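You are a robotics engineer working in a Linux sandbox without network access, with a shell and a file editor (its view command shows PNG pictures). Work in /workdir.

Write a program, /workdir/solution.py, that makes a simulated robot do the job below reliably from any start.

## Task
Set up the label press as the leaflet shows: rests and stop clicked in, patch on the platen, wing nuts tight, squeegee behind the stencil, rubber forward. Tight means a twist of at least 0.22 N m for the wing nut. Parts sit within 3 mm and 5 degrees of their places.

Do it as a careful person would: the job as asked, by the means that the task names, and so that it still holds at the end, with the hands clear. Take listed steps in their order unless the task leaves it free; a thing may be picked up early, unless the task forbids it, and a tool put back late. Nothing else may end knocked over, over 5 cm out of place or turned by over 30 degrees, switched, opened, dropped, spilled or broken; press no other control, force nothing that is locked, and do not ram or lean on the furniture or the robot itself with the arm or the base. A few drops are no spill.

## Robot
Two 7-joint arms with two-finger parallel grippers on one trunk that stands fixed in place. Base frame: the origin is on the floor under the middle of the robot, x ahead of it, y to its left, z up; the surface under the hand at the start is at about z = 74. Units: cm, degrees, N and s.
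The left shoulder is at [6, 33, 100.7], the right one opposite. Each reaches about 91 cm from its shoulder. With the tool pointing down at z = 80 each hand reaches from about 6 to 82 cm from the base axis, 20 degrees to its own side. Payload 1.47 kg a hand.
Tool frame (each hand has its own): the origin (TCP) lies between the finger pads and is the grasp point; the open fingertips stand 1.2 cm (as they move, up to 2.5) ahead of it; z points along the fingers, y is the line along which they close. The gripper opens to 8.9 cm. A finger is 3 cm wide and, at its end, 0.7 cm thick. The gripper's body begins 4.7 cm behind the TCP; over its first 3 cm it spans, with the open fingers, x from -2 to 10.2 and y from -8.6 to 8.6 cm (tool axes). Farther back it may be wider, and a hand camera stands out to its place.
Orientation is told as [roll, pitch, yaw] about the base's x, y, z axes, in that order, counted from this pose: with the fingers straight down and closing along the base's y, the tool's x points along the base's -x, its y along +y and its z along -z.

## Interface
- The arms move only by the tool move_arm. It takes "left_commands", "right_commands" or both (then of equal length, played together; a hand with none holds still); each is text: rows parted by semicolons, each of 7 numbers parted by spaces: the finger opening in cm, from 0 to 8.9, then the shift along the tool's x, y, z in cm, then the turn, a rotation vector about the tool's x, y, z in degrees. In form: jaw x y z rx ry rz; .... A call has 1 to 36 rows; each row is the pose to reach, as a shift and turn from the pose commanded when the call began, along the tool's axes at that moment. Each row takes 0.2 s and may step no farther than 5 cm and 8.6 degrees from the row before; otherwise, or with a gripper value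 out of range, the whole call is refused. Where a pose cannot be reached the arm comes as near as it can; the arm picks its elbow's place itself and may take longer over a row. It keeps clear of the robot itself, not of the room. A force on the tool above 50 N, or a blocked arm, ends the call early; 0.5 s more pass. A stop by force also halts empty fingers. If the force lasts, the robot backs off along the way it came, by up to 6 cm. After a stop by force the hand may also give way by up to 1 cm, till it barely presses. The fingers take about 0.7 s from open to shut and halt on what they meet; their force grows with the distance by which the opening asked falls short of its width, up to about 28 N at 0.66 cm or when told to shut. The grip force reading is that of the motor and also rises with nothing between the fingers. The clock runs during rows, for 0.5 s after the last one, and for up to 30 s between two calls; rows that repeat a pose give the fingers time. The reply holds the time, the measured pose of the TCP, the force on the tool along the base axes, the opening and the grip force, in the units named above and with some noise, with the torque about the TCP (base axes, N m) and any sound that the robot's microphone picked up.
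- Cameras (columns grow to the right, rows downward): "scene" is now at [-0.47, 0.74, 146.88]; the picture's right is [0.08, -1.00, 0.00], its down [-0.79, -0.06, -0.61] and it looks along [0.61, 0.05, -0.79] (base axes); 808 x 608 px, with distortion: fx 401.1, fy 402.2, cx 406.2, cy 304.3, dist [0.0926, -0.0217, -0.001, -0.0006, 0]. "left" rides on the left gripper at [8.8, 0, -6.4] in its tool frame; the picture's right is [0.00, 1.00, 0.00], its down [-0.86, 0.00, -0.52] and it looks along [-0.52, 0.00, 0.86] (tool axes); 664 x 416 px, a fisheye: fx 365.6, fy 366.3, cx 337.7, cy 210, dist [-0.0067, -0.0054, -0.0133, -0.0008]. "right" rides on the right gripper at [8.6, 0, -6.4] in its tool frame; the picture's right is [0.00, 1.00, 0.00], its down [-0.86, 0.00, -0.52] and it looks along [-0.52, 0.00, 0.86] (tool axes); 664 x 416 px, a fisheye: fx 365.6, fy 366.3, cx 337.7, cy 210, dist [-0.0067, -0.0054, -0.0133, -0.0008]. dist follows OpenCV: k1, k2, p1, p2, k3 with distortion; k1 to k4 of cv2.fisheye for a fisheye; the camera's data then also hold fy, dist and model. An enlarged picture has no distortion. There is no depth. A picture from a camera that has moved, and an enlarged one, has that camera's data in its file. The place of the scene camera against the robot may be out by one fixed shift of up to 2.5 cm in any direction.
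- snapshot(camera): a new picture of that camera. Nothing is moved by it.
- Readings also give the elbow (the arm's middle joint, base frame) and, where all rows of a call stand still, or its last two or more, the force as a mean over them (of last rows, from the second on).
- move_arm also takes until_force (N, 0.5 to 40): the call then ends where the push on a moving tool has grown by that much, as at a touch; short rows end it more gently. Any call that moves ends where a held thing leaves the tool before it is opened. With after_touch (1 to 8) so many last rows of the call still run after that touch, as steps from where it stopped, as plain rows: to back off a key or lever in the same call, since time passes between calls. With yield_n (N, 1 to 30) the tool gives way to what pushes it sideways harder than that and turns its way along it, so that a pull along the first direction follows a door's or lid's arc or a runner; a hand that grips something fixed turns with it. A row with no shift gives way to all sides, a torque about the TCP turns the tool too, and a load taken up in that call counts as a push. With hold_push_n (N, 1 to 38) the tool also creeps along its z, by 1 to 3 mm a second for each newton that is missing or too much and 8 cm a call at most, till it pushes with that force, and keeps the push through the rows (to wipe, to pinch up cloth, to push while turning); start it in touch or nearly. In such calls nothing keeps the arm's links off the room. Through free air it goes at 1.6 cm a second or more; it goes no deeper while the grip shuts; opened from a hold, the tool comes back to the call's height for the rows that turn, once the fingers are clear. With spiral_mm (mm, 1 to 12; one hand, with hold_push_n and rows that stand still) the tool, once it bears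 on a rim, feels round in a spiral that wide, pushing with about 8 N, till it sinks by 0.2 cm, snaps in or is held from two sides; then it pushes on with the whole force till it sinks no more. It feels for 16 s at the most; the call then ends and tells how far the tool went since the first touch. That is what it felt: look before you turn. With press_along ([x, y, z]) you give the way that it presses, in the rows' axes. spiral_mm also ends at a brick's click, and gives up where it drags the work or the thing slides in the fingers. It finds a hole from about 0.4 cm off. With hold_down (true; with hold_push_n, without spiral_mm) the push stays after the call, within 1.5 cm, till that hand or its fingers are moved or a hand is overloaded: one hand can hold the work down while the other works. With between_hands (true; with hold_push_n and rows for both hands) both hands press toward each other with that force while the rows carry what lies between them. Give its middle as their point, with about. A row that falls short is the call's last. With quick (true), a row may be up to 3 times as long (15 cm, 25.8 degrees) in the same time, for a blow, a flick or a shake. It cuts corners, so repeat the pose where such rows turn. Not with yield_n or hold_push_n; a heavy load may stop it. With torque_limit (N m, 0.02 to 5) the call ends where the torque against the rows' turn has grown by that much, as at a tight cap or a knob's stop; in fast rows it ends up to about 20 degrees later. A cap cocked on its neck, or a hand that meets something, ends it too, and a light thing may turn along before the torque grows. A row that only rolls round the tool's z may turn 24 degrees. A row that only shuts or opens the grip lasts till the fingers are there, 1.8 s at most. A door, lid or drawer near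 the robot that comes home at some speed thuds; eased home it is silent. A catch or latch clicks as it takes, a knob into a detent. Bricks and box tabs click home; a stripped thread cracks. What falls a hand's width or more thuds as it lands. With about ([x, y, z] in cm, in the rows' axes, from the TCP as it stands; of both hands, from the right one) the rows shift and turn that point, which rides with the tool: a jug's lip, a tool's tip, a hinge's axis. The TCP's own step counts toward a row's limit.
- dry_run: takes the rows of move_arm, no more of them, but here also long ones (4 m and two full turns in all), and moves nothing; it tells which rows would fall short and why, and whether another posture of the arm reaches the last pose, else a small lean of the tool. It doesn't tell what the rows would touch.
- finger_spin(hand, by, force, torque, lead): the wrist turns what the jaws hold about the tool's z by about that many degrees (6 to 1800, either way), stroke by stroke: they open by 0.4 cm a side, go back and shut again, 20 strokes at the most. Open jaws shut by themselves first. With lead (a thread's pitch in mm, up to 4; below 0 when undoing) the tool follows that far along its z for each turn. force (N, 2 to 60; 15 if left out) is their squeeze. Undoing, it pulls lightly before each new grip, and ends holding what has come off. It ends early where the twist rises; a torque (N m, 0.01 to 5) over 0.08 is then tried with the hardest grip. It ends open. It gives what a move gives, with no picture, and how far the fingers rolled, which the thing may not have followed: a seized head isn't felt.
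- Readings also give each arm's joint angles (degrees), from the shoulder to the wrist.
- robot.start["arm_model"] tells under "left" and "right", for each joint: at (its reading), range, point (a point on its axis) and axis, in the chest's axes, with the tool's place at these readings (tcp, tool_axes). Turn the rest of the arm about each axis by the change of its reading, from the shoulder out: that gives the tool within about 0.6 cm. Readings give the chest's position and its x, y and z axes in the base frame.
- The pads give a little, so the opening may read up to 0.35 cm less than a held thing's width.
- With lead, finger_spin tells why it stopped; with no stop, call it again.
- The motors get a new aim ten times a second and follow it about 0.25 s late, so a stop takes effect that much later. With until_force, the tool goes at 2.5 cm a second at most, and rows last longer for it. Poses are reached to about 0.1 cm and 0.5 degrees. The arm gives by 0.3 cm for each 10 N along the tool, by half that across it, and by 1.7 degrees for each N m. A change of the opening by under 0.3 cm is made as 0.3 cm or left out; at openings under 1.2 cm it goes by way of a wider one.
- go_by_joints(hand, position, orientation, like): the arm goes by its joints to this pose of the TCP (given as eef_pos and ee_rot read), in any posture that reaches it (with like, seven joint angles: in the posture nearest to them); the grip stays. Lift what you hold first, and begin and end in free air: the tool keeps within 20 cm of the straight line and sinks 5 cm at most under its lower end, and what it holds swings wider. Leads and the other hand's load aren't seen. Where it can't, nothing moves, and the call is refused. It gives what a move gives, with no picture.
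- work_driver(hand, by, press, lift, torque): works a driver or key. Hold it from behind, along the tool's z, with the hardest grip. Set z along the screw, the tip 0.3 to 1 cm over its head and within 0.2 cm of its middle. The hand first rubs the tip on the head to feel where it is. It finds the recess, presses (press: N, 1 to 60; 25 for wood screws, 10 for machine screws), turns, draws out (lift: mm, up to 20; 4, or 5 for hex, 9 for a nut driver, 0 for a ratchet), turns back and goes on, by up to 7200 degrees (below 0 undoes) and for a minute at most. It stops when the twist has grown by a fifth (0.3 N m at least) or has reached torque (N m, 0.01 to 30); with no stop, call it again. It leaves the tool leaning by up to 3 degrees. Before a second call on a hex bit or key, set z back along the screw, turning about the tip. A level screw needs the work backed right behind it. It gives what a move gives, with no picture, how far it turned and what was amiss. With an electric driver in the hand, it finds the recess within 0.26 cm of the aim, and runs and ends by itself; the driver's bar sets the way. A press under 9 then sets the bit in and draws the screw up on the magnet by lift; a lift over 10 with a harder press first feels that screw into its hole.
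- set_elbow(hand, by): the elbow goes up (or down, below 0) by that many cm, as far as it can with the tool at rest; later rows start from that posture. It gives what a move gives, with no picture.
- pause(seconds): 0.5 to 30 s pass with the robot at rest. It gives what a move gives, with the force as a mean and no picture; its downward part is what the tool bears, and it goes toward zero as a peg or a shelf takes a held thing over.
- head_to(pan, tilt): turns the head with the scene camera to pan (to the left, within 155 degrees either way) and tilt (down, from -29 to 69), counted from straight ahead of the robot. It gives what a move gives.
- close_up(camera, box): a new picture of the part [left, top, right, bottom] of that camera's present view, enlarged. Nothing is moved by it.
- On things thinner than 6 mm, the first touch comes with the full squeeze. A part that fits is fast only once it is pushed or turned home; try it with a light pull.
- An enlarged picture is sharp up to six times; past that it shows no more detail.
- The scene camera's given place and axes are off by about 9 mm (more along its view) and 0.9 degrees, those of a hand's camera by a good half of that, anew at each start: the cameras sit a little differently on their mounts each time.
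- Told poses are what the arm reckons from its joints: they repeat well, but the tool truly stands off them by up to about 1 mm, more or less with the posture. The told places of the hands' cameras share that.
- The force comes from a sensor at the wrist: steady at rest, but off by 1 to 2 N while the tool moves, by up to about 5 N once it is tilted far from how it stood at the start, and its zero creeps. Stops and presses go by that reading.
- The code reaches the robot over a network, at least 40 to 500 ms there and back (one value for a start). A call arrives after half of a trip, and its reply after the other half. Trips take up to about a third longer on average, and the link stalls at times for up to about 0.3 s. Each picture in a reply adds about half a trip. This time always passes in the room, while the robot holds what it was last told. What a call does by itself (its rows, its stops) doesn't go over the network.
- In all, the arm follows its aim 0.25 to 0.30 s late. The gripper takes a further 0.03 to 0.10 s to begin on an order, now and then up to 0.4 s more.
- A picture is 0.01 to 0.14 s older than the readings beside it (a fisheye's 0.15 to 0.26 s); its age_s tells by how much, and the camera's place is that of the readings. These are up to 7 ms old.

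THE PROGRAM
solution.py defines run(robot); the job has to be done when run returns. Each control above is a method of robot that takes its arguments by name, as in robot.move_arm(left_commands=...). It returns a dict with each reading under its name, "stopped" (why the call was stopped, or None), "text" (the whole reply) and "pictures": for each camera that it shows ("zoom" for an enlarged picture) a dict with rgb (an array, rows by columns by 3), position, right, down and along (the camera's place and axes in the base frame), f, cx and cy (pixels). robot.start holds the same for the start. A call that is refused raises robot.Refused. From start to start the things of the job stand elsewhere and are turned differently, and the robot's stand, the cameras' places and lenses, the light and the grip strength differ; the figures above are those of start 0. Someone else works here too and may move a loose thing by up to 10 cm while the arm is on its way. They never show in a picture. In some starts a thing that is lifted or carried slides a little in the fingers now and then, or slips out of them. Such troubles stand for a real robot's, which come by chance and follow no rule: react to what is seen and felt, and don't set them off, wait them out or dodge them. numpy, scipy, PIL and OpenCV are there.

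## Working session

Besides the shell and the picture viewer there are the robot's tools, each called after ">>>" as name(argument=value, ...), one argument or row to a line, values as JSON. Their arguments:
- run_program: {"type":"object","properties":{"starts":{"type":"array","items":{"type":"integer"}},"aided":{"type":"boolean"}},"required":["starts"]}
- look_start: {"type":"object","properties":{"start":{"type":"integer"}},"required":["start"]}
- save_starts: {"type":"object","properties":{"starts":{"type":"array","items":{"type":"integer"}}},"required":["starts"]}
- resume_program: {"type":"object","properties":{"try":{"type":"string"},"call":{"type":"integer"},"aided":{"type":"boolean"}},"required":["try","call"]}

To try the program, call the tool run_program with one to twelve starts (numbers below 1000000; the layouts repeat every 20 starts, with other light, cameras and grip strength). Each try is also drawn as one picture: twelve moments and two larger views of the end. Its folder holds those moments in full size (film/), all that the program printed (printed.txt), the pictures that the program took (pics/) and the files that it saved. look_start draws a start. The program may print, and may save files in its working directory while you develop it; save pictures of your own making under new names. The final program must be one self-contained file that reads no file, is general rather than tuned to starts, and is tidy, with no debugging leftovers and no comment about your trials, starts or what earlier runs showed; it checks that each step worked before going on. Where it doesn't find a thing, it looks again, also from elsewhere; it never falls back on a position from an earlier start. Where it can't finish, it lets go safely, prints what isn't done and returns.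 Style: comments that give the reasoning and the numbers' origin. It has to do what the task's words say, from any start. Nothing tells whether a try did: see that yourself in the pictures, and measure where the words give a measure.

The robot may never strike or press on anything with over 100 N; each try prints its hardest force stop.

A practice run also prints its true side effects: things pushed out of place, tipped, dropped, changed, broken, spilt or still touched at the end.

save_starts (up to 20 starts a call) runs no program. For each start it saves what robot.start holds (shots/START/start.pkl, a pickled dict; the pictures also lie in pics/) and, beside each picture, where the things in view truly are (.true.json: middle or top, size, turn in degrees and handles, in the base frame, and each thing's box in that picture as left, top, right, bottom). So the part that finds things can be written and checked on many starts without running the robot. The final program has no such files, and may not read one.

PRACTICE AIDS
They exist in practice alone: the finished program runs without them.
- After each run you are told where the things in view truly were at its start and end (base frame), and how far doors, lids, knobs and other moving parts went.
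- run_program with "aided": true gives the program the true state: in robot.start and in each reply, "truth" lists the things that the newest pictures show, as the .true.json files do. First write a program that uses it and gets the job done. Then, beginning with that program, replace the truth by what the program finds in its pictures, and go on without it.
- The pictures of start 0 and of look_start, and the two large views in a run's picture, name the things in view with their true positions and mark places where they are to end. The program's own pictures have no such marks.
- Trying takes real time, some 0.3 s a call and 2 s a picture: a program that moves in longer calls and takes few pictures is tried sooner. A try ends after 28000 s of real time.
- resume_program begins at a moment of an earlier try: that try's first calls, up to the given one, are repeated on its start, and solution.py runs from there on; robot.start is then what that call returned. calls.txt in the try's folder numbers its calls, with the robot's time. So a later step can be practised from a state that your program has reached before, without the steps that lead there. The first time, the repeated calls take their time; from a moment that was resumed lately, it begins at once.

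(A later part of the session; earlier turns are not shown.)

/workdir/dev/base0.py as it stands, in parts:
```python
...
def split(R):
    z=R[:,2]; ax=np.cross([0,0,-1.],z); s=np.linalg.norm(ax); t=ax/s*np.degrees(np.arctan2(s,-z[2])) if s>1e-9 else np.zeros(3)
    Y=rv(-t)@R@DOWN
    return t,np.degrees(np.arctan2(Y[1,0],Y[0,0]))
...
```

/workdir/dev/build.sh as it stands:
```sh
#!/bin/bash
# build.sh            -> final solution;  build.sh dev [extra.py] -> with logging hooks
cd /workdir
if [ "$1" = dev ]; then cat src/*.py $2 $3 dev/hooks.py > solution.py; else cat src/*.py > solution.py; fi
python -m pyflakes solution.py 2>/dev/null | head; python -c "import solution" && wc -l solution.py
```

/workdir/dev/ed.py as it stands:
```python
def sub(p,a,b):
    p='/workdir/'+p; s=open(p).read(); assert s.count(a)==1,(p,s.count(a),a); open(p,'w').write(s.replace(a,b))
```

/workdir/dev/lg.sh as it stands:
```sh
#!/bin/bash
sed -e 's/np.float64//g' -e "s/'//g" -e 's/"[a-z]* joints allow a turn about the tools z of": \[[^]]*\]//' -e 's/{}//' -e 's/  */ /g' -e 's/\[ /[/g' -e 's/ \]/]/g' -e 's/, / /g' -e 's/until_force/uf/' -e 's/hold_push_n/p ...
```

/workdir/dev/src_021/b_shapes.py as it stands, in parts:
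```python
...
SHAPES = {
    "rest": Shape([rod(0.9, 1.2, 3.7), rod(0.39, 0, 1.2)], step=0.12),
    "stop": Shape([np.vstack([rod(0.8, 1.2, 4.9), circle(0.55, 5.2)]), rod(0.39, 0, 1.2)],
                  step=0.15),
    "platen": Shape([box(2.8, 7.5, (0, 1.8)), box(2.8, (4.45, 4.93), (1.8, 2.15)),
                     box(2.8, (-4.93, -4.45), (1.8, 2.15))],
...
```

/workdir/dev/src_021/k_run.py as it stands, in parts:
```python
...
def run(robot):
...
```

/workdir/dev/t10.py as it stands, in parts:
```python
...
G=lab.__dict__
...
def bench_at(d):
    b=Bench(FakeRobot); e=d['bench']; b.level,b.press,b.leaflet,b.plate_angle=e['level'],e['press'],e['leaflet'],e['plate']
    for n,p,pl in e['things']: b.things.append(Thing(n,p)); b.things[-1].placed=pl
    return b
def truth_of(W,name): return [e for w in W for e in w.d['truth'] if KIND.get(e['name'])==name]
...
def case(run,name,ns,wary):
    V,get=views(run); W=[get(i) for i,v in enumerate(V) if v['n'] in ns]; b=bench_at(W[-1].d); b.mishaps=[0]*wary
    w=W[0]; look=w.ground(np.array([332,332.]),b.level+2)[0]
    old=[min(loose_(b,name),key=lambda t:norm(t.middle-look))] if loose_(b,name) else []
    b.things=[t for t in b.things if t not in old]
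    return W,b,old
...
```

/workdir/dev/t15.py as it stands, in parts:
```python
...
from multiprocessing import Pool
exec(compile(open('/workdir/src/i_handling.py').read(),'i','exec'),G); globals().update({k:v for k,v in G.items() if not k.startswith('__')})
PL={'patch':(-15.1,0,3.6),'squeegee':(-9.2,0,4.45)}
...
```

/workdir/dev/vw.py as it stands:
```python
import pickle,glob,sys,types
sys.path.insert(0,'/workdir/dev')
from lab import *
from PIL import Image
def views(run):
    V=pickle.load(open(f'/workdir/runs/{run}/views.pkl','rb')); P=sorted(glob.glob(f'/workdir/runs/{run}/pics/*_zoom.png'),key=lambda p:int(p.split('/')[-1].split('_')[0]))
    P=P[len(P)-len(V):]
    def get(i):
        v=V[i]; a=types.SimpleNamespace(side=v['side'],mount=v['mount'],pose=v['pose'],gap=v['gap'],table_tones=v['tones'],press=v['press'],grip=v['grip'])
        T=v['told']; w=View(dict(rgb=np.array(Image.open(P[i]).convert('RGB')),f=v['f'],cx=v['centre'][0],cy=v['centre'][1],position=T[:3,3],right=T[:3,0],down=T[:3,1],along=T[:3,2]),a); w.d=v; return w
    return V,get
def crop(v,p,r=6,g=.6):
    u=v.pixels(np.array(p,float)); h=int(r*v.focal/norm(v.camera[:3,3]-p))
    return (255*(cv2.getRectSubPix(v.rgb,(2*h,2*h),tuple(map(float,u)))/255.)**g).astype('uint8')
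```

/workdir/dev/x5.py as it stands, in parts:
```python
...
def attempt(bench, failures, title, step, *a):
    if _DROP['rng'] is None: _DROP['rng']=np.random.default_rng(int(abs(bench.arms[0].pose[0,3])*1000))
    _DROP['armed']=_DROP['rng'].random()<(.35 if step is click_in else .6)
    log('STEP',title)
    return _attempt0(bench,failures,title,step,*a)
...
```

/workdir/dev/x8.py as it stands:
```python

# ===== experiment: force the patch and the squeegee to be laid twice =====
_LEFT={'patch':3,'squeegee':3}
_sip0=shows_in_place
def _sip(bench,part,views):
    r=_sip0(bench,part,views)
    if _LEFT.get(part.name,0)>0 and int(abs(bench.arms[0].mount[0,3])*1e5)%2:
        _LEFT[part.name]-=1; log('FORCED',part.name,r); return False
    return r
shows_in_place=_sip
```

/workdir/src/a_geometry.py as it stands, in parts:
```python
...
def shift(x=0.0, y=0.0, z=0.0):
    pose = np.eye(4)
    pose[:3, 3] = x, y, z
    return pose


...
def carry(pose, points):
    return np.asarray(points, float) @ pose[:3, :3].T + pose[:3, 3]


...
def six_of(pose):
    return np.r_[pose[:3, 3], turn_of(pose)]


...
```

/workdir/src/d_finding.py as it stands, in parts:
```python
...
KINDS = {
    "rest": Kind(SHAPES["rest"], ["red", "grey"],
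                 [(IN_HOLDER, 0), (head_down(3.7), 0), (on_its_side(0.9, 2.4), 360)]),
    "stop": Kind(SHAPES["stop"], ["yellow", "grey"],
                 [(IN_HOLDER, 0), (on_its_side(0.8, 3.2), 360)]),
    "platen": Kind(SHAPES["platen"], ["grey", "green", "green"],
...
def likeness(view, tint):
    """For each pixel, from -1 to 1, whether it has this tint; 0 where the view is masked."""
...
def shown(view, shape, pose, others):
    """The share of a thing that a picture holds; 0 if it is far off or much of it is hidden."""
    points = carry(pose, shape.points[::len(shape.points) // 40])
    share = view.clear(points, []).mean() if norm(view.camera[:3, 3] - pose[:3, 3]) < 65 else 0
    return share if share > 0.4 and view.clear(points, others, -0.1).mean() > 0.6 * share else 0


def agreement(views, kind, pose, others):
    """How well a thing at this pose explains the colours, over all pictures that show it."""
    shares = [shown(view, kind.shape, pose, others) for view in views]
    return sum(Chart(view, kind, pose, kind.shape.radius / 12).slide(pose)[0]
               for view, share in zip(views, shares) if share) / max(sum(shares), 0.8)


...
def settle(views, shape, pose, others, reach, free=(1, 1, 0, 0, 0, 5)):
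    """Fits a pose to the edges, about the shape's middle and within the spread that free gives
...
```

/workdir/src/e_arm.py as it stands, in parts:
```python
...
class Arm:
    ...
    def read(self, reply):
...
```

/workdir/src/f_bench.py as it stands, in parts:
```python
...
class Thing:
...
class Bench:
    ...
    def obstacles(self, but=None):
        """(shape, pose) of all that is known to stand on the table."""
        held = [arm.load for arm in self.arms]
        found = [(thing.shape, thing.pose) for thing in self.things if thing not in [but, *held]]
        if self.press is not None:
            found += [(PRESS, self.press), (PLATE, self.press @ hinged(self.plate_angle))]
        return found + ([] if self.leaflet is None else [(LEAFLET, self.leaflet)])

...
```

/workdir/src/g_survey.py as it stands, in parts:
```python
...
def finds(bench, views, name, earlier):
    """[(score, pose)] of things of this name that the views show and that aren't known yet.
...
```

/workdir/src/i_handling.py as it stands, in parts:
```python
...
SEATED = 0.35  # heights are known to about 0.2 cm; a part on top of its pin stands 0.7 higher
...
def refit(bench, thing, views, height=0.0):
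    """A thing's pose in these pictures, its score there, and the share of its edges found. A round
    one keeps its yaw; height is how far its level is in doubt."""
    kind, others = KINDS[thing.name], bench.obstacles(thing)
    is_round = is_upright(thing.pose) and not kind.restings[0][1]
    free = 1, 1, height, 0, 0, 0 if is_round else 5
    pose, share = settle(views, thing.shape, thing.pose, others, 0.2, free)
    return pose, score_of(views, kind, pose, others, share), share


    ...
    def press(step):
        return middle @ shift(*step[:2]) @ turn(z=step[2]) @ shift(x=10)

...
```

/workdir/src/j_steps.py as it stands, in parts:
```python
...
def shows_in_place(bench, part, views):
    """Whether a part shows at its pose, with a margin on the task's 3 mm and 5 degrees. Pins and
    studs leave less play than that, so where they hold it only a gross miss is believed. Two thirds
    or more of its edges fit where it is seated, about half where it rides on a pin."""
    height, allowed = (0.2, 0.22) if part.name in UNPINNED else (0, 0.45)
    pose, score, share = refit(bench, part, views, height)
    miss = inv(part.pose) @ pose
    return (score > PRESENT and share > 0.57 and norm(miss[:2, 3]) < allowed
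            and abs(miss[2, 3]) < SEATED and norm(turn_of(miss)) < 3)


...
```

```bash
cd /workdir; python - <<'E'
import sys; sys.path.insert(0,'dev')
from ed import sub
sub('src/j_steps.py','and abs(miss[2, 3]) < SEATED and','and miss[2, 3] < SEATED and')
E
cd dev; cat > t16.py <<'E'
from t10 import *
import re
from multiprocessing import Pool
for f in ('i_handling','j_steps'): exec(compile(open(f'/workdir/src/{f}.py').read(),f,'exec'),G)
globals().update({k:v for k,v in G.items() if not k.startswith('__')})
PL={'patch':(-15.1,0,3.6),'squeegee':(-9.2,0,4.45)}
def one(run):
    out=[]; V,get=views(run); L=open(f'/workdir/runs/{run}/log.txt').read().split('\n'); idx={v['n']:i for i,v in enumerate(V)}; last=None
    for l in L:
        m=re.match(r'\s*#(\d+) picture',l)
        if m: last=int(m.group(1))
        m=re.match(r'CHECK (patch|squeegee) 3 ',l)
        if m:
            name=m.group(1); W=[get(idx[last]-k) for k in (2,1,0)]; w=W[-1]; b=bench_at(w.d); w.arm.load=None
            b.things=[t for t in b.things if t.name!=name]; P0=w.arm.press
            tp=np.array([round((b.press[0,3]-4.6)/5)*5+4.6,round(b.press[1,3]/5)*5])
            e=truth_of([w],name)[0]; true=np.array(e['centre'][:2])-tp-PL[name][:2]
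            t=Thing(name,P0@shift(*PL[name])); pose,sc,sh=refit(b,t,W,.2)
            out.append(f"{name[:3]} {run[-3:]} {w.d['side'][0]} {true} {six_of(inv(t.pose)@pose)[[0,1,2,5]]} {sc:.2f} {sh:.2f} {shows_in_place(b,t,W)}")
    return out
if __name__=='__main__':
    runs=[r.split('/')[-1] for p in sys.argv[1:] for r in sorted(glob.glob(f'/workdir/runs/{p}*'))]
    print('\n'.join(sorted(x for o in Pool(2).map(one,runs) for x in o)))
E
timeout 570 python t16.py 023
```

```text
pat 500 l [ 0.  -0.1] [ 0.05 -0.07 -0.17  0.02] 0.26 0.88 False
pat 500 r [ 0.  -0.1] [ 0.06 -0.12 -0.22  0.05] 0.25 0.84 False
pat 501 l [ 0.1 -0.4] [ 0.13 -0.43 -0.   -0.21] 0.88 0.84 False
pat 501 l [ 0.1 -0.4] [ 0.14 -0.38 -0.04 -0.43] 0.90 0.83 False
pat 501 l [-0.1 -0.1] [-0.03 -0.12 -0.21  0.19] 0.24 0.79 False
pat 501 r [-0.1 -0.1] [-0.05 -0.12 -0.22  0.32] 0.26 0.86 False
pat 503 l [ 0.1 -0.1] [ 0.11 -0.15 -0.16 -0.04] 0.25 0.85 False
pat 503 r [ 0.1 -0.1] [ 0.1  -0.1  -0.21 -0.02] 0.27 0.88 False
pat 507 l [0.1 0. ] [ 0.14  0.09 -0.16 -0.28] 0.26 0.86 False
pat 507 r [0.1 0. ] [ 0.15  0.03 -0.2  -0.27] 0.90 0.84 True
pat 510 l [-0.   0.1] [ 0.06  0.16 -0.17  0.48] 0.26 0.88 False
pat 510 r [-0.   0.1] [ 0.08  0.11 -0.17  0.59] 0.25 0.83 False
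pat 513 l [ 0.1 -0.4] [ 0.21 -0.44 -0.03  0.  ] 0.89 0.86 False
pat 513 l [ 0.1 -0.4] [ 0.21 -0.44 -0.03 -0.06] 0.89 0.87 False
pat 513 l [-0.  -0.1] [-0.   -0.06 -0.22 -0.23] 0.25 0.83 False
pat 513 r [-0.  -0.1] [-0.01 -0.1  -0.17 -0.27] 0.26 0.87 False
pat 514 l [-0.   0.1] [ 0.03  0.11 -0.17  0.22] 0.25 0.85 False
pat 514 r [-0.   0.1] [ 0.04  0.08 -0.23  0.19] 0.25 0.83 False
pat 517 r [0.  0.1] [-0.01  0.07 -0.16  0.25] 0.26 0.85 False
pat 517 r [0.  0.1] [-0.01  0.07 -0.18  0.19] 0.25 0.83 False
squ 500 l [ 0.1 -0.1] [ 0.07 -0.14 -0.06  0.01] 0.73 0.77 True
squ 500 r [ 0.1 -0.1] [ 0.06 -0.12 -0.07 -0.06] 0.70 0.80 True
squ 501 l [-0.1  0.1] [-0.04  0.08 -0.04  0.09] 0.71 0.74 True
squ 501 l [-0.1  0.1] [-0.04  0.09 -0.08  0.08] 0.72 0.75 True
squ 503 l [-0.  0.] [ 0.02 -0.02 -0.1  -0.03] 0.70 0.75 True
squ 503 l [-0.  0.] [-0.   -0.04 -0.04 -0.03] 0.70 0.76 True
squ 503 r [-0.  0.] [-0.01  0.02 -0.09 -0.11] 0.70 0.80 True
squ 507 l [-0.  0.] [-0.04  0.06 -0.05 -0.23] 0.71 0.77 True
squ 507 r [-0.  0.] [-0.05  0.05 -0.11 -0.31] 0.71 0.81 True
squ 510 l [-0.  -0.1] [-0.02 -0.14 -0.13  0.  ] 0.72 0.77 True
squ 510 l [-0.  -0.1] [-0.02 -0.16 -0.05  0.06] 0.72 0.77 True
squ 510 l [-0.  -0.3] [-0.   -0.27 -0.09 -0.2 ] 0.72 0.76 False
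squ 510 l [-0.  -0.3] [-0.01 -0.26 -0.1  -0.2 ] 0.73 0.77 False
squ 510 l [-0.  -0.3] [-0.01 -0.28 -0.08 -0.11] 0.72 0.77 False
squ 513 l [-0.  -0.1] [-0.02 -0.07  0.07 -0.31] 0.69 0.76 True
squ 513 r [-0.  -0.1] [-0.03 -0.06  0.02 -0.34] 0.69 0.79 True
squ 514 l [-0.   0.1] [ 0.07  0.1  -0.07  0.05] 0.70 0.76 True
squ 514 l [-0.2  0.1] [-0.22  0.09 -0.11 -0.71] 0.69 0.77 False
squ 514 r [-0.   0.1] [ 0.05  0.12 -0.09  0.02] 0.69 0.78 True
squ 517 r [0. 0.] [-0.    0.02 -0.08  0.43] 0.69 0.78 True
squ 517 r [0. 0.] [-0.01  0.   -0.13  0.43] 0.70 0.79 True
```

```bash
cd /workdir; python - <<'E'
import sys; sys.path.insert(0,'dev')
from ed import sub
sub('src/j_steps.py','height, allowed = (0.2, 0.22)','height, allowed = (0.2, 0.2)')
sub('src/i_handling.py','''    pose, share = settle(views, thing.shape, thing.pose, others, 0.2, free)
''','''    pose, share = settle(views, thing.shape, thing.pose, others, 0.2, free)
    pose[2, 3] = max(pose[2, 3], thing.pose[2, 3])  # rounded edges make it seem to lie deeper
''')
E
cd dev; timeout 570 python t16.py 023 | grep pat | awk '{printf "%s %s %s %s %s | ", $2,$3,$(NF-2),$(NF-1),$NF} END{print ""}'; cd ..; dev/build.sh dev dev/x8.py
```

```text
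500 l 0.90 0.88 True | 500 r 0.88 0.84 True | 501 l 0.88 0.84 False | 501 l 0.89 0.83 False | 501 l 0.87 0.79 True | 501 r 0.89 0.86 True | 503 l 0.88 0.85 True | 503 r 0.89 0.88 True | 507 l 0.89 0.86 True | 507 r 0.89 0.84 True | 510 l 0.90 0.88 True | 510 r 0.88 0.83 True | 513 l 0.89 0.86 False | 513 l 0.89 0.87 False | 513 l 0.89 0.83 True | 513 r 0.89 0.87 True | 514 l 0.88 0.85 True | 514 r 0.88 0.83 True | 517 r 0.88 0.83 True | 517 r 0.88 0.85 True | 
2093 solution.py
```

```bash
cd /workdir; sed -i 's/(.35 if step is click_in else .6)/(.2 if step is click_in else .35)/' dev/x5.py; cat dev/x5.py dev/x8.py > dev/x9.py; dev/build.sh dev dev/x9.py; cp -r src dev/src_024
```

```text
2119 solution.py
```

>>> run_program(
  starts=[602,604,606,608,609,611,615,616,618,619],
  aided=true,
)

```text
start 602: the program ran to its end; ended at 1677 s after 853 calls; force stops 0; side effects: none; picture: runs/024_start602/film.png
truly, at the start (base frame, cm): white platen middle [32.8, 36.1, 75.1], turned -97.0 degrees; black patch middle [47.2, -31.2, 75.8], turned -69.0 degrees; orange spacer middle [25.3, 20.9, 74.4], turned -82.0 degrees; orange spacer middle [28.6, -22.2, 74.4], turned 22.0 degrees; violet label screen middle [49.9, 42.0, 74.9], turned 177.0 degrees; clamp bar middle [23.7, 46.4, 74.5], turned -92.0 degrees; label squeegee middle [33.2, -11.3, 74.8], turned -81.0 degrees; red screen rest middle [60.2, -9.8, 76.6], turned -97.0 degrees; red screen rest middle [59.6, -14.8, 76.6], turned -97.0 degrees; yellow side stop middle [59.0, -19.8, 77.4], turned -97.0 degrees; wing nut middle [45.3, -7.3, 75.1], turned -90.0 degrees; wing nut middle [51.0, -10.3, 74.9], turned -49.0 degrees; blue hinge plate middle [54.1, 10.0, 79.3], turned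 to 70.0 degrees (shut 0.0, open 70.0); patch rest middle [47.2, -31.2, 74.8], turned -69.0 degrees; stop holder middle [59.6, -14.8, 75.0], turned -97.0 degrees; press leaflet middle [76.3, 16.7, 87.3], turned -87.0 degrees
truly, at the end (base frame, cm): white platen middle [32.8, 36.1, 75.1], turned -97.0 degrees; black patch middle [47.2, -31.2, 75.8], turned -69.0 degrees; orange spacer middle [25.3, 20.9, 74.4], turned -82.0 degrees; orange spacer middle [28.6, -22.2, 74.4], turned 22.0 degrees; violet label screen middle [49.9, 42.0, 74.9], turned 177.0 degrees; clamp bar middle [23.7, 46.4, 74.5], turned -92.0 degrees; label squeegee middle [33.2, -11.3, 74.8], turned -81.0 degrees; red screen rest middle [33.8, 17.0, 76.4], turned 41.0 degrees; red screen rest middle [35.5, 2.6, 77.6], turned -165.0 degrees; yellow side stop middle [59.0, -19.8, 77.4], turned -97.0 degrees; wing nut middle [45.3, -7.3, 75.1], turned -90.0 degrees; wing nut middle [51.0, -10.3, 74.9], turned -49.0 degrees; patch rest middle [47.2, -31.2, 74.8], turned -69.0 degrees
truly, parts that move: blue hinge plate turns from 0 (shut) to 70 (open) degrees: 70 at the start, -0 to 70 on the way, -0 at the end
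click in the left rest: forced drop
click in the right rest: forced drop
click in the right rest: a rest is not to be seen
click in the right rest: a rest is not to be seen
click in the right rest: a rest is not to be seen
click in the right rest: a rest is not to be seen
click in the right rest: a rest is not to be seen
click in the right rest: a rest is not to be seen
Not done: click in the right rest; click in the stop; put the platen on its pins; lay the patch on the platen; put a spacer on the right stud; put a spacer on the left stud; put the screen on the studs; put the clamp bar on the studs; tighten a wing nut on the right stud; tighten a wing nut on the left stud; lay the squeegee behind the stencil; take the hands clear

start 604: the program ran to its end; ended at 1566 s after 875 calls; force stops 0; side effects: none; picture: runs/024_start604/film.png
truly, at the start (base frame, cm): white platen middle [42.0, 34.6, 75.1], turned -89.0 degrees; black patch middle [42.4, -37.8, 75.8], turned -71.0 degrees; orange spacer middle [30.6, -9.3, 74.4], turned 124.0 degrees; orange spacer middle [64.1, -5.2, 74.4], turned 4.0 degrees; violet label screen middle [57.0, 38.8, 74.9], turned 94.0 degrees; clamp bar middle [31.7, 22.0, 74.5], turned 66.0 degrees; label squeegee middle [39.6, -21.6, 74.8], turned 98.0 degrees; red screen rest middle [55.2, -27.2, 76.6], turned -91.0 degrees; red screen rest middle [55.1, -32.2, 76.6], turned -91.0 degrees; yellow side stop middle [55.0, -37.2, 77.4], turned -91.0 degrees; wing nut middle [58.5, -20.1, 75.1], turned -67.0 degrees; wing nut middle [49.6, -31.0, 75.1], turned -92.0 degrees; blue hinge plate middle [59.1, 0.0, 79.3], turned to 70.0 degrees (shut 0.0, open 70.0); patch rest middle [42.4, -37.8, 74.8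], turned -71.0 degrees; stop holder middle [55.1, -32.2, 75.0], turned -91.0 degrees
truly, at the end (base frame, cm): white platen middle [44.6, 0.0, 76.9], turned 90.0 degrees; black patch middle [44.5, 0.1, 77.8], turned -90.0 degrees; orange spacer middle [55.6, 5.5, 77.9], turned 175.0 degrees; violet label screen middle [47.7, 0.0, 79.2], turned -91.0 degrees; clamp bar middle [55.7, 0.0, 80.6], turned -90.0 degrees; label squeegee middle [50.5, 0.1, 79.3], turned 90.0 degrees; red screen rest middle [38.8, 7.0, 76.4], turned -28.0 degrees; red screen rest middle [38.8, -7.0, 76.4], turned -68.0 degrees; yellow side stop middle [50.0, -11.0, 77.2], turned -50.0 degrees; wing nut middle [55.6, -5.5, 82.9], turned -88.0 degrees; wing nut middle [55.6, 5.5, 82.9], turned 167.0 degrees; patch rest middle [42.4, -37.8, 74.8], turned -71.0 degrees; stop holder middle [55.1, -32.2, 75.0], turned -91.0 degrees
truly, parts that move: blue hinge plate turns from 0 (shut) to 70 (open) degrees: 70 at the start, -0 to 70 on the way, -0 at the end
put the platen on its pins: forced drop
lay the patch on the platen: row 1 steps farther than a row can; nothing moved
put a spacer on the left stud: forced drop
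tighten a wing nut on the right stud: forced drop
The press is set up.

start 606: the program ran to its end; ended at 1505 s after 777 calls; force stops 0; side effects: none; picture: runs/024_start606/film.png
truly, at the start (base frame, cm): white platen middle [42.6, 31.3, 75.1], turned -58.0 degrees; black patch middle [53.0, -35.7, 75.8], turned -95.0 degrees; orange spacer middle [31.0, -3.2, 74.4], turned 116.0 degrees; orange spacer middle [31.1, 4.0, 74.4], turned -39.0 degrees; violet label screen middle [65.8, 37.4, 74.9], turned -49.0 degrees; clamp bar middle [30.0, 16.4, 74.5], turned 77.0 degrees; label squeegee middle [36.6, -27.8, 74.8], turned 75.0 degrees; red screen rest middle [59.0, -13.9, 76.6], turned -86.0 degrees; red screen rest middle [59.3, -18.9, 76.6], turned -86.0 degrees; yellow side stop middle [59.7, -23.9, 77.4], turned -86.0 degrees; wing nut middle [50.2, -17.0, 75.1], turned -96.0 degrees; wing nut middle [51.4, -25.6, 74.9], turned -150.0 degrees; blue hinge plate middle [59.1, 5.0, 79.3], turned to 70.0 degrees (shut 0.0, open 70.0); stop holder middle [59.3, -18.9, 75.0], turned -86.0 degrees; patch rest middle [53.0, -35.7, 74.8], turned -95.0 degrees; press leaflet middle [73.6, -0.5, 87.3], turned -91.0 degrees
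truly, at the end (base frame, cm): white platen middle [44.5, 5.0, 76.9], turned -90.0 degrees; black patch middle [44.5, 5.0, 77.8], turned -90.0 degrees; orange spacer middle [55.6, -0.5, 77.9], turned 85.0 degrees; orange spacer middle [55.6, 10.5, 77.9], turned -78.0 degrees; violet label screen middle [47.7, 5.0, 79.2], turned -90.0 degrees; clamp bar middle [55.7, 5.0, 80.6], turned 90.0 degrees; label squeegee middle [50.4, 5.1, 79.3], turned 91.0 degrees; red screen rest middle [38.8, 12.0, 76.4], turned -56.0 degrees; red screen rest middle [38.8, -2.0, 76.4], turned -76.0 degrees; yellow side stop middle [50.0, -6.0, 77.2], turned -52.0 degrees; wing nut middle [55.6, -0.5, 82.9], turned 163.0 degrees; wing nut middle [55.6, 10.5, 82.9], turned -9.0 degrees; patch rest middle [53.0, -35.7, 74.8], turned -95.0 degrees
truly, parts that move: blue hinge plate turns from 0 (shut) to 70 (open) degrees: 70 at the start, -0 to 70 on the way, -0 at the end
put the platen on its pins: forced drop
put the platen on its pins: the platen is not where it was
put a spacer on the left stud: forced drop
put the clamp bar on the studs: forced drop
The press is set up.

start 608: the program ran to its end; ended at 1709 s after 815 calls; force stops 0; side effects: none; picture: runs/024_start608/film.png
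truly, at the start (base frame, cm): white platen middle [40.2, 29.3, 75.1], turned -89.0 degrees; black patch middle [43.4, -41.2, 75.8], turned -66.0 degrees; orange spacer middle [58.6, -36.1, 74.4], turned -5.0 degrees; orange spacer middle [66.7, -13.6, 74.4], turned -45.0 degrees; violet label screen middle [55.2, 26.6, 74.9], turned -178.0 degrees; clamp bar middle [33.7, 26.8, 74.5], turned -90.0 degrees; label squeegee middle [41.7, -26.6, 74.8], turned 55.0 degrees; red screen rest middle [54.7, -18.8, 76.6], turned -55.0 degrees; red screen rest middle [57.5, -22.9, 76.6], turned -55.0 degrees; yellow side stop middle [60.4, -27.0, 77.4], turned -55.0 degrees; wing nut middle [46.5, -16.8, 75.1], turned -90.0 degrees; wing nut middle [48.8, -26.1, 75.1], turned -90.0 degrees; patch rest middle [43.4, -41.2, 74.8], turned -66.0 degrees; blue hinge plate middle [59.1, 0.0, 79.3], turned to 70.0 degrees (shut 0.0, open 70.0); stop holder middle [57.5, -22.9, 75.0], turned -55.0 degrees
truly, at the end (base frame, cm): white platen middle [44.5, -0.1, 76.9], turned 90.0 degrees; black patch middle [44.4, -0.2, 77.8], turned 90.0 degrees; orange spacer middle [55.5, 5.6, 77.9], turned 21.0 degrees; orange spacer middle [55.6, -5.6, 77.9], turned -83.0 degrees; violet label screen middle [47.7, -0.1, 79.2], turned -90.0 degrees; clamp bar middle [55.7, 0.0, 80.6], turned -90.0 degrees; label squeegee middle [50.4, 0.0, 79.3], turned 90.0 degrees; red screen rest middle [38.8, 7.0, 76.4], turned -19.0 degrees; red screen rest middle [38.8, -7.0, 76.4], turned -36.0 degrees; yellow side stop middle [50.0, -11.0, 77.2], turned -43.0 degrees; wing nut middle [55.6, -5.5, 82.9], turned 158.0 degrees; wing nut middle [55.6, 5.5, 82.9], turned -79.0 degrees; patch rest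 middle [43.4, -41.2, 74.8], turned -66.0 degrees; stop holder middle [57.5, -22.9, 75.0], turned -55.0 degrees
truly, parts that move: blue hinge plate turns from 0 (shut) to 70 (open) degrees: 70 at the start, -0 to 70 on the way, -0 at the end
put the platen on its pins: forced drop
put the screen on the studs: forced drop
tighten a wing nut on the left stud: forced drop
lay the squeegee behind the stencil: forced drop
The press is set up.

start 609: the program ran to its end; ended at 1627 s after 749 calls; force stops 0; side effects: none; picture: runs/024_start609/film.png
truly, at the start (base frame, cm): white platen middle [38.9, 30.2, 75.1], turned -91.0 degrees; black patch middle [42.2, -28.1, 75.8], turned -90.0 degrees; orange spacer middle [74.6, -22.0, 74.4], turned 90.0 degrees; orange spacer middle [43.9, -42.5, 74.4], turned 74.0 degrees; violet label screen middle [57.2, 34.1, 74.9], turned 101.0 degrees; clamp bar middle [31.1, 32.1, 74.5], turned -90.0 degrees; label squeegee middle [36.2, -16.4, 74.8], turned 108.0 degrees; red screen rest middle [67.4, -8.2, 76.6], turned -124.0 degrees; red screen rest middle [64.6, -12.3, 76.6], turned -124.0 degrees; yellow side stop middle [61.8, -16.5, 77.4], turned -124.0 degrees; wing nut middle [53.5, -17.0, 74.9], turned -135.0 degrees; wing nut middle [53.4, -26.5, 75.1], turned -63.0 degrees; patch rest middle [42.2, -28.1, 74.8], turned -90.0 degrees; blue hinge plate middle [59.1, 5.0, 79.3], turned to 70.0 degrees (shut 0.0, open 70.0)
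truly, at the end (base frame, cm): white platen middle [44.5, 5.0, 76.9], turned -90.0 degrees; black patch middle [44.5, 5.0, 77.8], turned -88.0 degrees; orange spacer middle [55.6, 10.4, 77.9], turned 99.0 degrees; violet label screen middle [47.7, 4.9, 79.2], turned -90.0 degrees; clamp bar middle [55.7, 4.9, 80.6], turned -90.0 degrees; label squeegee middle [50.5, 5.1, 79.3], turned 90.0 degrees; red screen rest middle [38.8, 12.0, 76.4], turned -96.0 degrees; red screen rest middle [38.8, -2.0, 76.4], turned -127.0 degrees; yellow side stop middle [50.0, -6.0, 77.2], turned 178.0 degrees; wing nut middle [55.6, 10.5, 82.9], turned 171.0 degrees; wing nut middle [55.6, -0.5, 82.9], turned 164.0 degrees; patch rest middle [42.2, -28.1, 74.8], turned -90.0 degrees
truly, parts that move: blue hinge plate turns from 0 (shut) to 70 (open) degrees: 70 at the start, -0 to 70 on the way, -0 at the end
click in the stop: forced drop
put the platen on its pins: forced drop
lay the patch on the platen: forced drop
put the screen on the studs: the left hand did not get to [55.  5. 87.]: stopped in row 4 (left hand): the held thing left the tool; the commanded pose is now the measured one
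The press is set up.

start 611: the program ran to its end; ended at 1604 s after 794 calls; force stops 0; side effects: none; picture: runs/024_start611/film.png
truly, at the start (base frame, cm): white platen middle [40.6, 26.8, 75.1], turned 98.0 degrees; black patch middle [36.8, -39.2, 75.8], turned -115.0 degrees; orange spacer middle [66.7, -18.9, 74.4], turned -155.0 degrees; orange spacer middle [65.7, -12.7, 74.4], turned 88.0 degrees; violet label screen middle [56.5, 32.6, 74.9], turned -88.0 degrees; clamp bar middle [31.9, 25.1, 74.5], turned -88.0 degrees; label squeegee middle [38.7, -25.7, 74.8], turned 105.0 degrees; red screen rest middle [58.7, -20.4, 76.6], turned -89.0 degrees; red screen rest middle [58.7, -25.4, 76.6], turned -89.0 degrees; yellow side stop middle [58.8, -30.4, 77.4], turned -89.0 degrees; wing nut middle [53.6, -23.8, 75.1], turned -76.0 degrees; wing nut middle [47.4, -22.8, 74.9], turned 76.0 degrees; blue hinge plate middle [59.1, 0.0, 79.3], turned to 70.0 degrees (shut 0.0, open 70.0); patch rest middle [36.8, -39.2, 74.8], turned -115.0 degrees; stop holder middle [58.7, -25.4, 75.0], turned -89.0 degrees; press leaflet middle [79.8, 6.9, 87.3], turned -93.0 degrees
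truly, at the end (base frame, cm): white platen middle [40.6, 26.8, 75.1], turned 98.0 degrees; black patch middle [36.8, -39.2, 75.8], turned -115.0 degrees; orange spacer middle [66.7, -18.9, 74.4], turned -155.0 degrees; orange spacer middle [65.7, -12.7, 74.4], turned 88.0 degrees; violet label screen middle [56.5, 32.6, 74.9], turned -88.0 degrees; clamp bar middle [31.9, 25.1, 74.5], turned -88.0 degrees; label squeegee middle [38.7, -25.7, 74.8], turned 105.0 degrees; red screen rest middle [38.8, 7.0, 76.4], turned -45.0 degrees; red screen rest middle [38.8, -7.0, 76.4], turned -74.0 degrees; yellow side stop middle [50.6, -12.8, 76.6], turned -170.0 degrees; wing nut middle [53.6, -23.8, 75.1], turned -76.0 degrees; wing nut middle [47.4, -22.8, 74.9], turned 76.0 degrees; patch rest middle [36.8, -39.2, 74.8], turned -115.0 degrees; stop holder middle [58.7, -25.4, 75.0], turned -89.0 degrees
truly, parts that move: blue hinge plate turns from 0 (shut) to 70 (open) degrees: 70 at the start, -0 to 70 on the way, -0 at the end
click in the stop: forced drop
click in the stop: a stop is not to be seen
click in the stop: a stop is not to be seen
click in the stop: a stop is not to be seen
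click in the stop: a stop is not to be seen
click in the stop: a stop is not to be seen
click in the stop: a stop is not to be seen
Not done: click in the stop; put the platen on its pins; lay the patch on the platen; put a spacer on the right stud; put a spacer on the left stud; put the screen on the studs; put the clamp bar on the studs; tighten a wing nut on the right stud; tighten a wing nut on the left stud; lay the squeegee behind the stencil; take the hands clear

start 615: the program ran to its end; ended at 1838 s after 917 calls; force stops 0; side effects: none; picture: runs/024_start615/film.png
truly, at the start (base frame, cm): white platen middle [41.4, 36.3, 75.1], turned -106.0 degrees; black patch middle [35.4, -33.4, 75.8], turned -110.0 degrees; orange spacer middle [67.2, -26.8, 74.4], turned -108.0 degrees; orange spacer middle [26.4, -4.6, 74.4], turned -45.0 degrees; violet label screen middle [60.0, 41.3, 74.9], turned -178.0 degrees; clamp bar middle [24.6, 13.0, 74.5], turned -98.0 degrees; label squeegee middle [28.4, -19.1, 74.8], turned 74.0 degrees; red screen rest middle [53.8, -14.1, 76.6], turned -89.0 degrees; red screen rest middle [53.9, -19.1, 76.6], turned -89.0 degrees; yellow side stop middle [54.0, -24.1, 77.4], turned -89.0 degrees; wing nut middle [37.7, -16.6, 75.1], turned -64.0 degrees; wing nut middle [46.3, -24.5, 75.1], turned -105.0 degrees; blue hinge plate middle [54.1, 5.0, 79.3], turned to 70.0 degrees (shut 0.0, open 70.0); stop holder middle [53.9, -19.1, 75.0], turned -89.0 degrees; patch rest middle [35.4, -33.4, 74.8], turned -110.0 degrees
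truly, at the end (base frame, cm): white platen middle [39.5, 4.9, 76.9], turned 90.0 degrees; black patch middle [39.4, 5.0, 77.8], turned -90.0 degrees; orange spacer middle [50.6, 10.6, 77.9], turned -84.0 degrees; orange spacer middle [50.6, -0.4, 77.9], turned -75.0 degrees; violet label screen middle [42.7, 5.0, 79.2], turned -90.0 degrees; clamp bar middle [50.6, 4.9, 80.6], turned 90.0 degrees; label squeegee middle [45.4, 5.1, 79.3], turned 90.0 degrees; red screen rest middle [33.8, 12.0, 76.4], turned -57.0 degrees; red screen rest middle [33.8, -2.0, 76.4], turned 165.0 degrees; yellow side stop middle [45.0, -6.0, 77.2], turned -84.0 degrees; wing nut middle [50.6, -0.5, 82.9], turned 166.0 degrees; wing nut middle [50.6, 10.5, 82.9], turned 174.0 degrees; patch rest middle [35.4, -33.4, 74.8], turned -110.0 degrees; stop holder middle [53.9, -19.1, 75.0], turned -89.0 degrees
truly, parts that move: blue hinge plate turns from 0 (shut) to 70 (open) degrees: 70 at the start, -0 to 70 on the way, -0 at the end
click in the right rest: forced drop
click in the right rest: no hand has the reach and the room for it
click in the right rest: no hand has the reach and the room for it
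lay the patch on the platen: the patch doesn't show at its place
lay the patch on the platen: the patch doesn't show at its place
put the clamp bar on the studs: the bar doesn't sit in the fingers as it should
lay the squeegee behind the stencil: the squeegee doesn't show at its place
lay the squeegee behind the stencil: the squeegee doesn't show at its place
The press is set up.

start 616: the program ran to its end; ended at 1996 s after 1117 calls; force stops 0; side effects: none; picture: runs/024_start616/film.png
truly, at the start (base frame, cm): white platen middle [35.4, 37.9, 75.1], turned -93.0 degrees; black patch middle [44.1, -29.7, 75.8], turned -116.0 degrees; orange spacer middle [30.1, -29.9, 74.4], turned -174.0 degrees; orange spacer middle [66.3, -16.6, 74.4], turned -94.0 degrees; violet label screen middle [57.3, 50.0, 74.9], turned -16.0 degrees; clamp bar middle [37.0, 26.7, 74.5], turned -6.0 degrees; label squeegee middle [31.1, -9.0, 74.8], turned 85.0 degrees; red screen rest middle [56.7, -10.1, 76.6], turned -89.0 degrees; red screen rest middle [56.8, -15.1, 76.6], turned -89.0 degrees; yellow side stop middle [57.0, -20.1, 77.4], turned -89.0 degrees; wing nut middle [45.0, -10.1, 75.1], turned -66.0 degrees; wing nut middle [47.7, -18.6, 74.9], turned -160.0 degrees; blue hinge plate middle [59.1, 10.0, 79.3], turned to 70.0 degrees (shut 0.0, open 70.0); stop holder middle [56.8, -15.1, 75.0], turned -89.0 degrees; patch rest middle [44.1, -29.7, 74.8], turned -116.0 degrees; press leaflet middle [74.0, 8.4, 87.3], turned -87.0 degrees
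truly, at the end (base frame, cm): white platen middle [44.6, 9.9, 76.9], turned -90.0 degrees; black patch middle [44.5, 10.0, 77.8], turned -90.0 degrees; orange spacer middle [55.6, 15.6, 77.9], turned 12.0 degrees; orange spacer middle [55.6, 4.6, 77.9], turned 17.0 degrees; violet label screen middle [47.7, 10.0, 79.2], turned -90.0 degrees; clamp bar middle [55.7, 10.1, 80.6], turned -90.0 degrees; label squeegee middle [50.5, 9.9, 79.3], turned 90.0 degrees; red screen rest middle [38.8, 17.0, 76.4], turned -65.0 degrees; red screen rest middle [38.8, 3.0, 76.4], turned -59.0 degrees; yellow side stop middle [50.0, -1.0, 77.2], turned -84.0 degrees; wing nut middle [55.6, 4.5, 82.9], turned -13.0 degrees; wing nut middle [55.6, 15.5, 82.9], turned 111.0 degrees; patch rest middle [44.1, -29.7, 74.8], turned -116.0 degrees
truly, parts that move: blue hinge plate turns from 0 (shut) to 70 (open) degrees: 70 at the start, -0 to 70 on the way, -0 at the end
put the platen on its pins: forced drop
lay the patch on the platen: forced drop
lay the patch on the platen: the patch doesn't show at its place
put a spacer on the right stud: forced drop
put a spacer on the left stud: the right hand did not get to [56. 15. 87.]: stopped in row 7 (right hand): the held thing left the tool; the commanded pose is now the measured one
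tighten a wing nut on the right stud: forced drop
lay the squeegee behind the stencil: the left hand did not get to [50. 10. 86.]: stopped in row 2 (left hand): the held thing left the tool; the commanded pose is now the measured one
lay the squeegee behind the stencil: the squeegee doesn't show at its place
The press is set up.

start 618: the program ran to its end; ended at 1258 s after 720 calls; force stops 0; side effects: none; picture: runs/024_start618/film.png
truly, at the start (base frame, cm): white platen middle [33.1, 35.7, 75.1], turned -100.0 degrees; black patch middle [45.1, -35.3, 75.8], turned -71.0 degrees; orange spacer middle [62.4, -15.0, 74.4], turned 163.0 degrees; orange spacer middle [65.9, -32.5, 74.4], turned 121.0 degrees; violet label screen middle [53.6, 39.6, 74.9], turned 117.0 degrees; clamp bar middle [26.5, 15.8, 74.5], turned 74.0 degrees; label squeegee middle [33.1, -28.2, 74.8], turned 149.0 degrees; red screen rest middle [51.6, -14.5, 76.6], turned -71.0 degrees; red screen rest middle [53.2, -19.3, 76.6], turned -71.0 degrees; yellow side stop middle [54.8, -24.0, 77.4], turned -71.0 degrees; wing nut middle [38.9, -16.3, 75.1], turned -108.0 degrees; wing nut middle [46.0, -26.0, 75.1], turned -103.0 degrees; blue hinge plate middle [54.1, 5.0, 79.3], turned to 70.0 degrees (shut 0.0, open 70.0); stop holder middle [53.2, -19.3, 75.0], turned -71.0 degrees; patch rest middle [45.1, -35.3, 74.8], turned -71.0 degrees; press leaflet middle [76.9, 2.5, 87.3], turned -88.0 degrees
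truly, at the end (base frame, cm): white platen middle [39.5, 5.0, 76.9], turned 90.0 degrees; black patch middle [39.4, 4.9, 77.8], turned 90.0 degrees; orange spacer middle [50.6, -0.6, 77.9], turned 167.0 degrees; orange spacer middle [50.5, 10.5, 77.9], turned 156.0 degrees; violet label screen middle [42.7, 5.0, 79.2], turned -90.0 degrees; clamp bar middle [50.6, 5.0, 80.6], turned 90.0 degrees; label squeegee middle [45.4, 5.2, 79.3], turned 90.0 degrees; red screen rest middle [33.8, 12.0, 76.4], turned -109.0 degrees; red screen rest middle [33.8, -2.0, 76.4], turned -160.0 degrees; yellow side stop middle [45.0, -6.0, 77.2], turned -49.0 degrees; wing nut middle [50.6, -0.5, 82.9], turned 166.0 degrees; wing nut middle [50.6, 10.5, 82.9], turned 176.0 degrees; patch rest middle [45.1, -35.3, 74.8], turned -71.0 degrees; stop holder middle [53.2, -19.3, 75.0], turned -71.0 degrees
truly, parts that move: blue hinge plate turns from 0 (shut) to 70 (open) degrees: 70 at the start, -0 to 70 on the way, -0 at the end
click in the left rest: forced drop
click in the right rest: forced drop
lay the squeegee behind the stencil: the squeegee doesn't show at its place
The press is set up.

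start 619: the program ran to its end; ended at 1436 s after 755 calls; force stops 0; side effects: none; picture: runs/024_start619/film.png
truly, at the start (base frame, cm): white platen middle [34.3, 31.8, 75.1], turned -87.0 degrees; black patch middle [34.7, -39.1, 75.8], turned -95.0 degrees; orange spacer middle [24.5, -20.6, 74.4], turned 103.0 degrees; orange spacer middle [53.8, -38.3, 74.4], turned 160.0 degrees; violet label screen middle [50.1, 38.0, 74.9], turned -176.0 degrees; clamp bar middle [26.1, 11.5, 74.5], turned -103.0 degrees; label squeegee middle [33.2, -24.3, 74.8], turned 113.0 degrees; red screen rest middle [53.7, -22.6, 76.6], turned -110.0 degrees; red screen rest middle [52.1, -27.3, 76.6], turned -110.0 degrees; yellow side stop middle [50.4, -32.0, 77.4], turned -110.0 degrees; wing nut middle [39.8, -21.5, 75.1], turned -91.0 degrees; wing nut middle [44.0, -26.7, 75.1], turned -109.0 degrees; patch rest middle [34.7, -39.1, 74.8], turned -95.0 degrees; blue hinge plate middle [54.1, 0.0, 79.3], turned to 70.0 degrees (shut 0.0, open 70.0); stop holder middle [52.1, -27.3, 75.0], turned -110.0 degrees; press leaflet middle [71.3, -10.0, 87.3], turned -92.0 degrees
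truly, at the end (base frame, cm): white platen middle [34.3, 31.8, 75.1], turned -87.0 degrees; black patch middle [34.7, -39.1, 75.8], turned -95.0 degrees; orange spacer middle [24.5, -20.6, 74.4], turned 103.0 degrees; orange spacer middle [53.8, -38.3, 74.4], turned 160.0 degrees; violet label screen middle [50.1, 38.0, 74.9], turned -176.0 degrees; clamp bar middle [26.1, 11.5, 74.5], turned -103.0 degrees; label squeegee middle [33.2, -24.3, 74.8], turned 113.0 degrees; red screen rest middle [33.8, 7.0, 76.4], turned -52.0 degrees; red screen rest middle [33.3, -6.7, 76.7], turned -92.0 degrees; yellow side stop middle [50.4, -32.0, 77.4], turned -110.0 degrees; wing nut middle [39.8, -21.5, 75.1], turned -91.0 degrees; wing nut middle [44.0, -26.7, 75.1], turned -109.0 degrees; patch rest middle [34.7, -39.1, 74.8], turned -95.0 degrees; stop holder middle [52.1, -27.3, 75.0], turned -110.0 degrees
truly, parts that move: blue hinge plate turns from 0 (shut) to 70 (open) degrees: 70 at the start, -0 to 70 on the way, -0 at the end
click in the right rest: forced drop
click in the right rest: a rest is not to be seen
click in the right rest: a rest is not to be seen
click in the right rest: a rest is not to be seen
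click in the right rest: a rest is not to be seen
click in the right rest: a rest is not to be seen
click in the right rest: a rest is not to be seen
Not done: click in the right rest; click in the stop; put the platen on its pins; lay the patch on the platen; put a spacer on the right stud; put a spacer on the left stud; put the screen on the studs; put the clamp bar on the studs; tighten a wing nut on the right stud; tighten a wing nut on the left stud; lay the squeegee behind the stencil; take the hands clear
```

```bash
cd /workdir; for r in 602 611 619; do echo == $r; dev/lg.sh 024_start$r | awk '/forced drop/{n++; s=""} {s=s"\n"$0} END{print s}' | grep -E "picture|finds|TROUBLE|CHECK" | head -24 | cut -c1-170 | awk '/picture/{printf "%s ",$1; next} {print}'; done
```

```text
== 602
TROUBLE forced drop
#266 #270 #275 CHECK rest 3 score 0.27 share 0.36 miss [-0. 0. 0. 0.] fit vs truth [-1.67 0.36 -1.01] tilt 180 goal vs truth [-1.67 0.36 -1.01] tilt 180
#280 #284 #288  finds rest [(0.62 -19.1 -7.5 2.6 up) (0.6 -19.1 -7.5 2.4 up) (0.59 -19.1 -7.5 3.7 side) (0.56 -19.1 -7.5 3.5 side)] vs truth [0.04 -0.09 -0.88] tilt 180
#297 #302 #306 #313 #318 #322  finds rest [(0.53 -19.1 -7.5 2.6 up) (0.52 -19.0 -7.5 3.7 side) (0.5 -19.1 -7.5 2.4 up) (0.49 -19.1 -7.5 3.6 side)] vs truth [0.08 -0.03 -0.88] tilt 180
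#329 #336 #341 #346 #354 #361 #366 #371 == 611
TROUBLE forced drop
#216 #220 #224 CHECK stop 3 score 0.40 share 0.41 miss [0.36 -0.02 0. -0.] fit vs truth [-0.34 1.79 0.75] tilt 90 goal vs truth [-0.69 1.81 0.75] tilt 90
#229 #233 #237  finds stop [(0.62 -9.0 -12.8 2.6 side) (0.58 -9.0 -12.8 2.6 side) (0.53 -9.2 -11.7 2.6 side) (0.49 -9.2 -11.7 2.6 side)] vs truth [-0.11 -0. 0.05] tilt 90
#242 #247 #251 #258 #263 #267  finds stop [(0.54 -9.0 -12.8 2.6 side) (0.51 -9.0 -12.8 2.7 side) (0.51 -9.0 -12.8 2.7 side) (0.43 -25.9 -57.0 0.8 side)] vs truth [-0.08 0.02 0.05] tilt 90
#274 #281 #286 #291 #299 #306 #311 #316 == 619
TROUBLE forced drop
#163 #167 #172 CHECK rest 3 score 0.50 share 0.31 miss [0.2 0.27 0. -0.] fit vs truth [0.69 -0.03 -0.09] tilt 90 goal vs truth [0.49 -0.29 -0.09] tilt 90
#178 #182 #187  finds rest [(0.56 -21.3 -6.7 2.7 side) (0.53 -21.3 -6.7 2.6 side)] vs truth [-0.01 0.04 0.06] tilt 90
#193 #198 #202 #209 #214 #218  finds rest [(0.53 -21.3 -6.7 2.7 side) (0.5 -21.3 -6.7 2.8 side) (0.37 -27.1 -64.6 0.9 side) (0.36 -26.8 -65.9 -0.2 side)] vs truth [-0.03 0.03 0.06] tilt 90
#225 #232 #237 #242 #250 #257 #262 #267 
```

```bash
cd /workdir/dev; cat > t17.py <<'E'
from t10 import *
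ims=[]
for run,name,ns in (('024_start602','rest',(280,284,288)),('024_start611','stop',(229,233,237)),('024_start619','rest',(178,182,187))):
    W,b,old=case(run,name,ns,True); F=finds(b,W,name,old); s,T=max(F,key=lambda f:f[0]); c=carry(T,SHAPES[name].middle)
    for s,T in sorted(F,key=lambda f:-f[0])[:3]: print(run,'%.2f'%s,T[2,2].round(2),[round(agreement([w],KINDS[name],T,b.obstacles()),2) for w in W],[round(shown(w,SHAPES[name],T,b.obstacles()),2) for w in W],'share %.2f'%settle(W,SHAPES[name],T,b.obstacles(),.03)[1])
    for w in W:
        im=crop(w,c,4,.8); w.rgb=np.uint8(np.dstack([np.clip(likeness(w,KINDS[name].tints[0])*127+127,0,255),np.clip(likeness(w,'grey')*127+127,0,255),w.mask*80])); 
        ims+=[cv2.resize(im,(190,190)),cv2.resize(crop(w,c,4,1),(190,190))]
Image.fromarray(np.vstack([np.hstack(ims[i:i+6]) for i in (0,6,12)])).save('/tmp/m0.png')
E
python t17.py
```

```text
024_start602 0.62 1.0 [np.float64(0.64), np.float64(0.58), np.float64(0.44)] [np.float64(1.0), np.float64(1.0), np.float64(1.0)] share 0.77
024_start602 0.60 1.0 [np.float64(0.64), np.float64(0.59), np.float64(0.45)] [np.float64(1.0), np.float64(1.0), np.float64(1.0)] share 0.83
024_start602 0.59 -1.0 [np.float64(0.56), np.float64(0.54), np.float64(0.42)] [np.float64(1.0), np.float64(1.0), np.float64(1.0)] share 0.78
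024_start611 0.62 0.0 [np.float64(0.61), np.float64(0.54), np.float64(0.58)] [np.float64(1.0), np.float64(1.0), np.float64(1.0)] share 0.72
024_start611 0.58 0.02 [np.float64(0.62), np.float64(0.55), np.float64(0.58)] [np.float64(1.0), np.float64(1.0), np.float64(1.0)] share 0.72
024_start611 0.53 0.0 [np.float64(0.51), np.float64(0.55), np.float64(0.49)] [np.float64(1.0), np.float64(1.0), np.float64(1.0)] share 0.56
024_start619 0.56 0.0 [np.float64(0.51), np.float64(0.51), np.float64(0.5)] [np.float64(1.0), np.float64(1.0), np.float64(1.0)] share 0.68
024_start619 0.53 0.03 [np.float64(0.51), np.float64(0.5), np.float64(0.5)] [np.float64(1.0), np.float64(1.0), np.float64(1.0)] share 0.70
```

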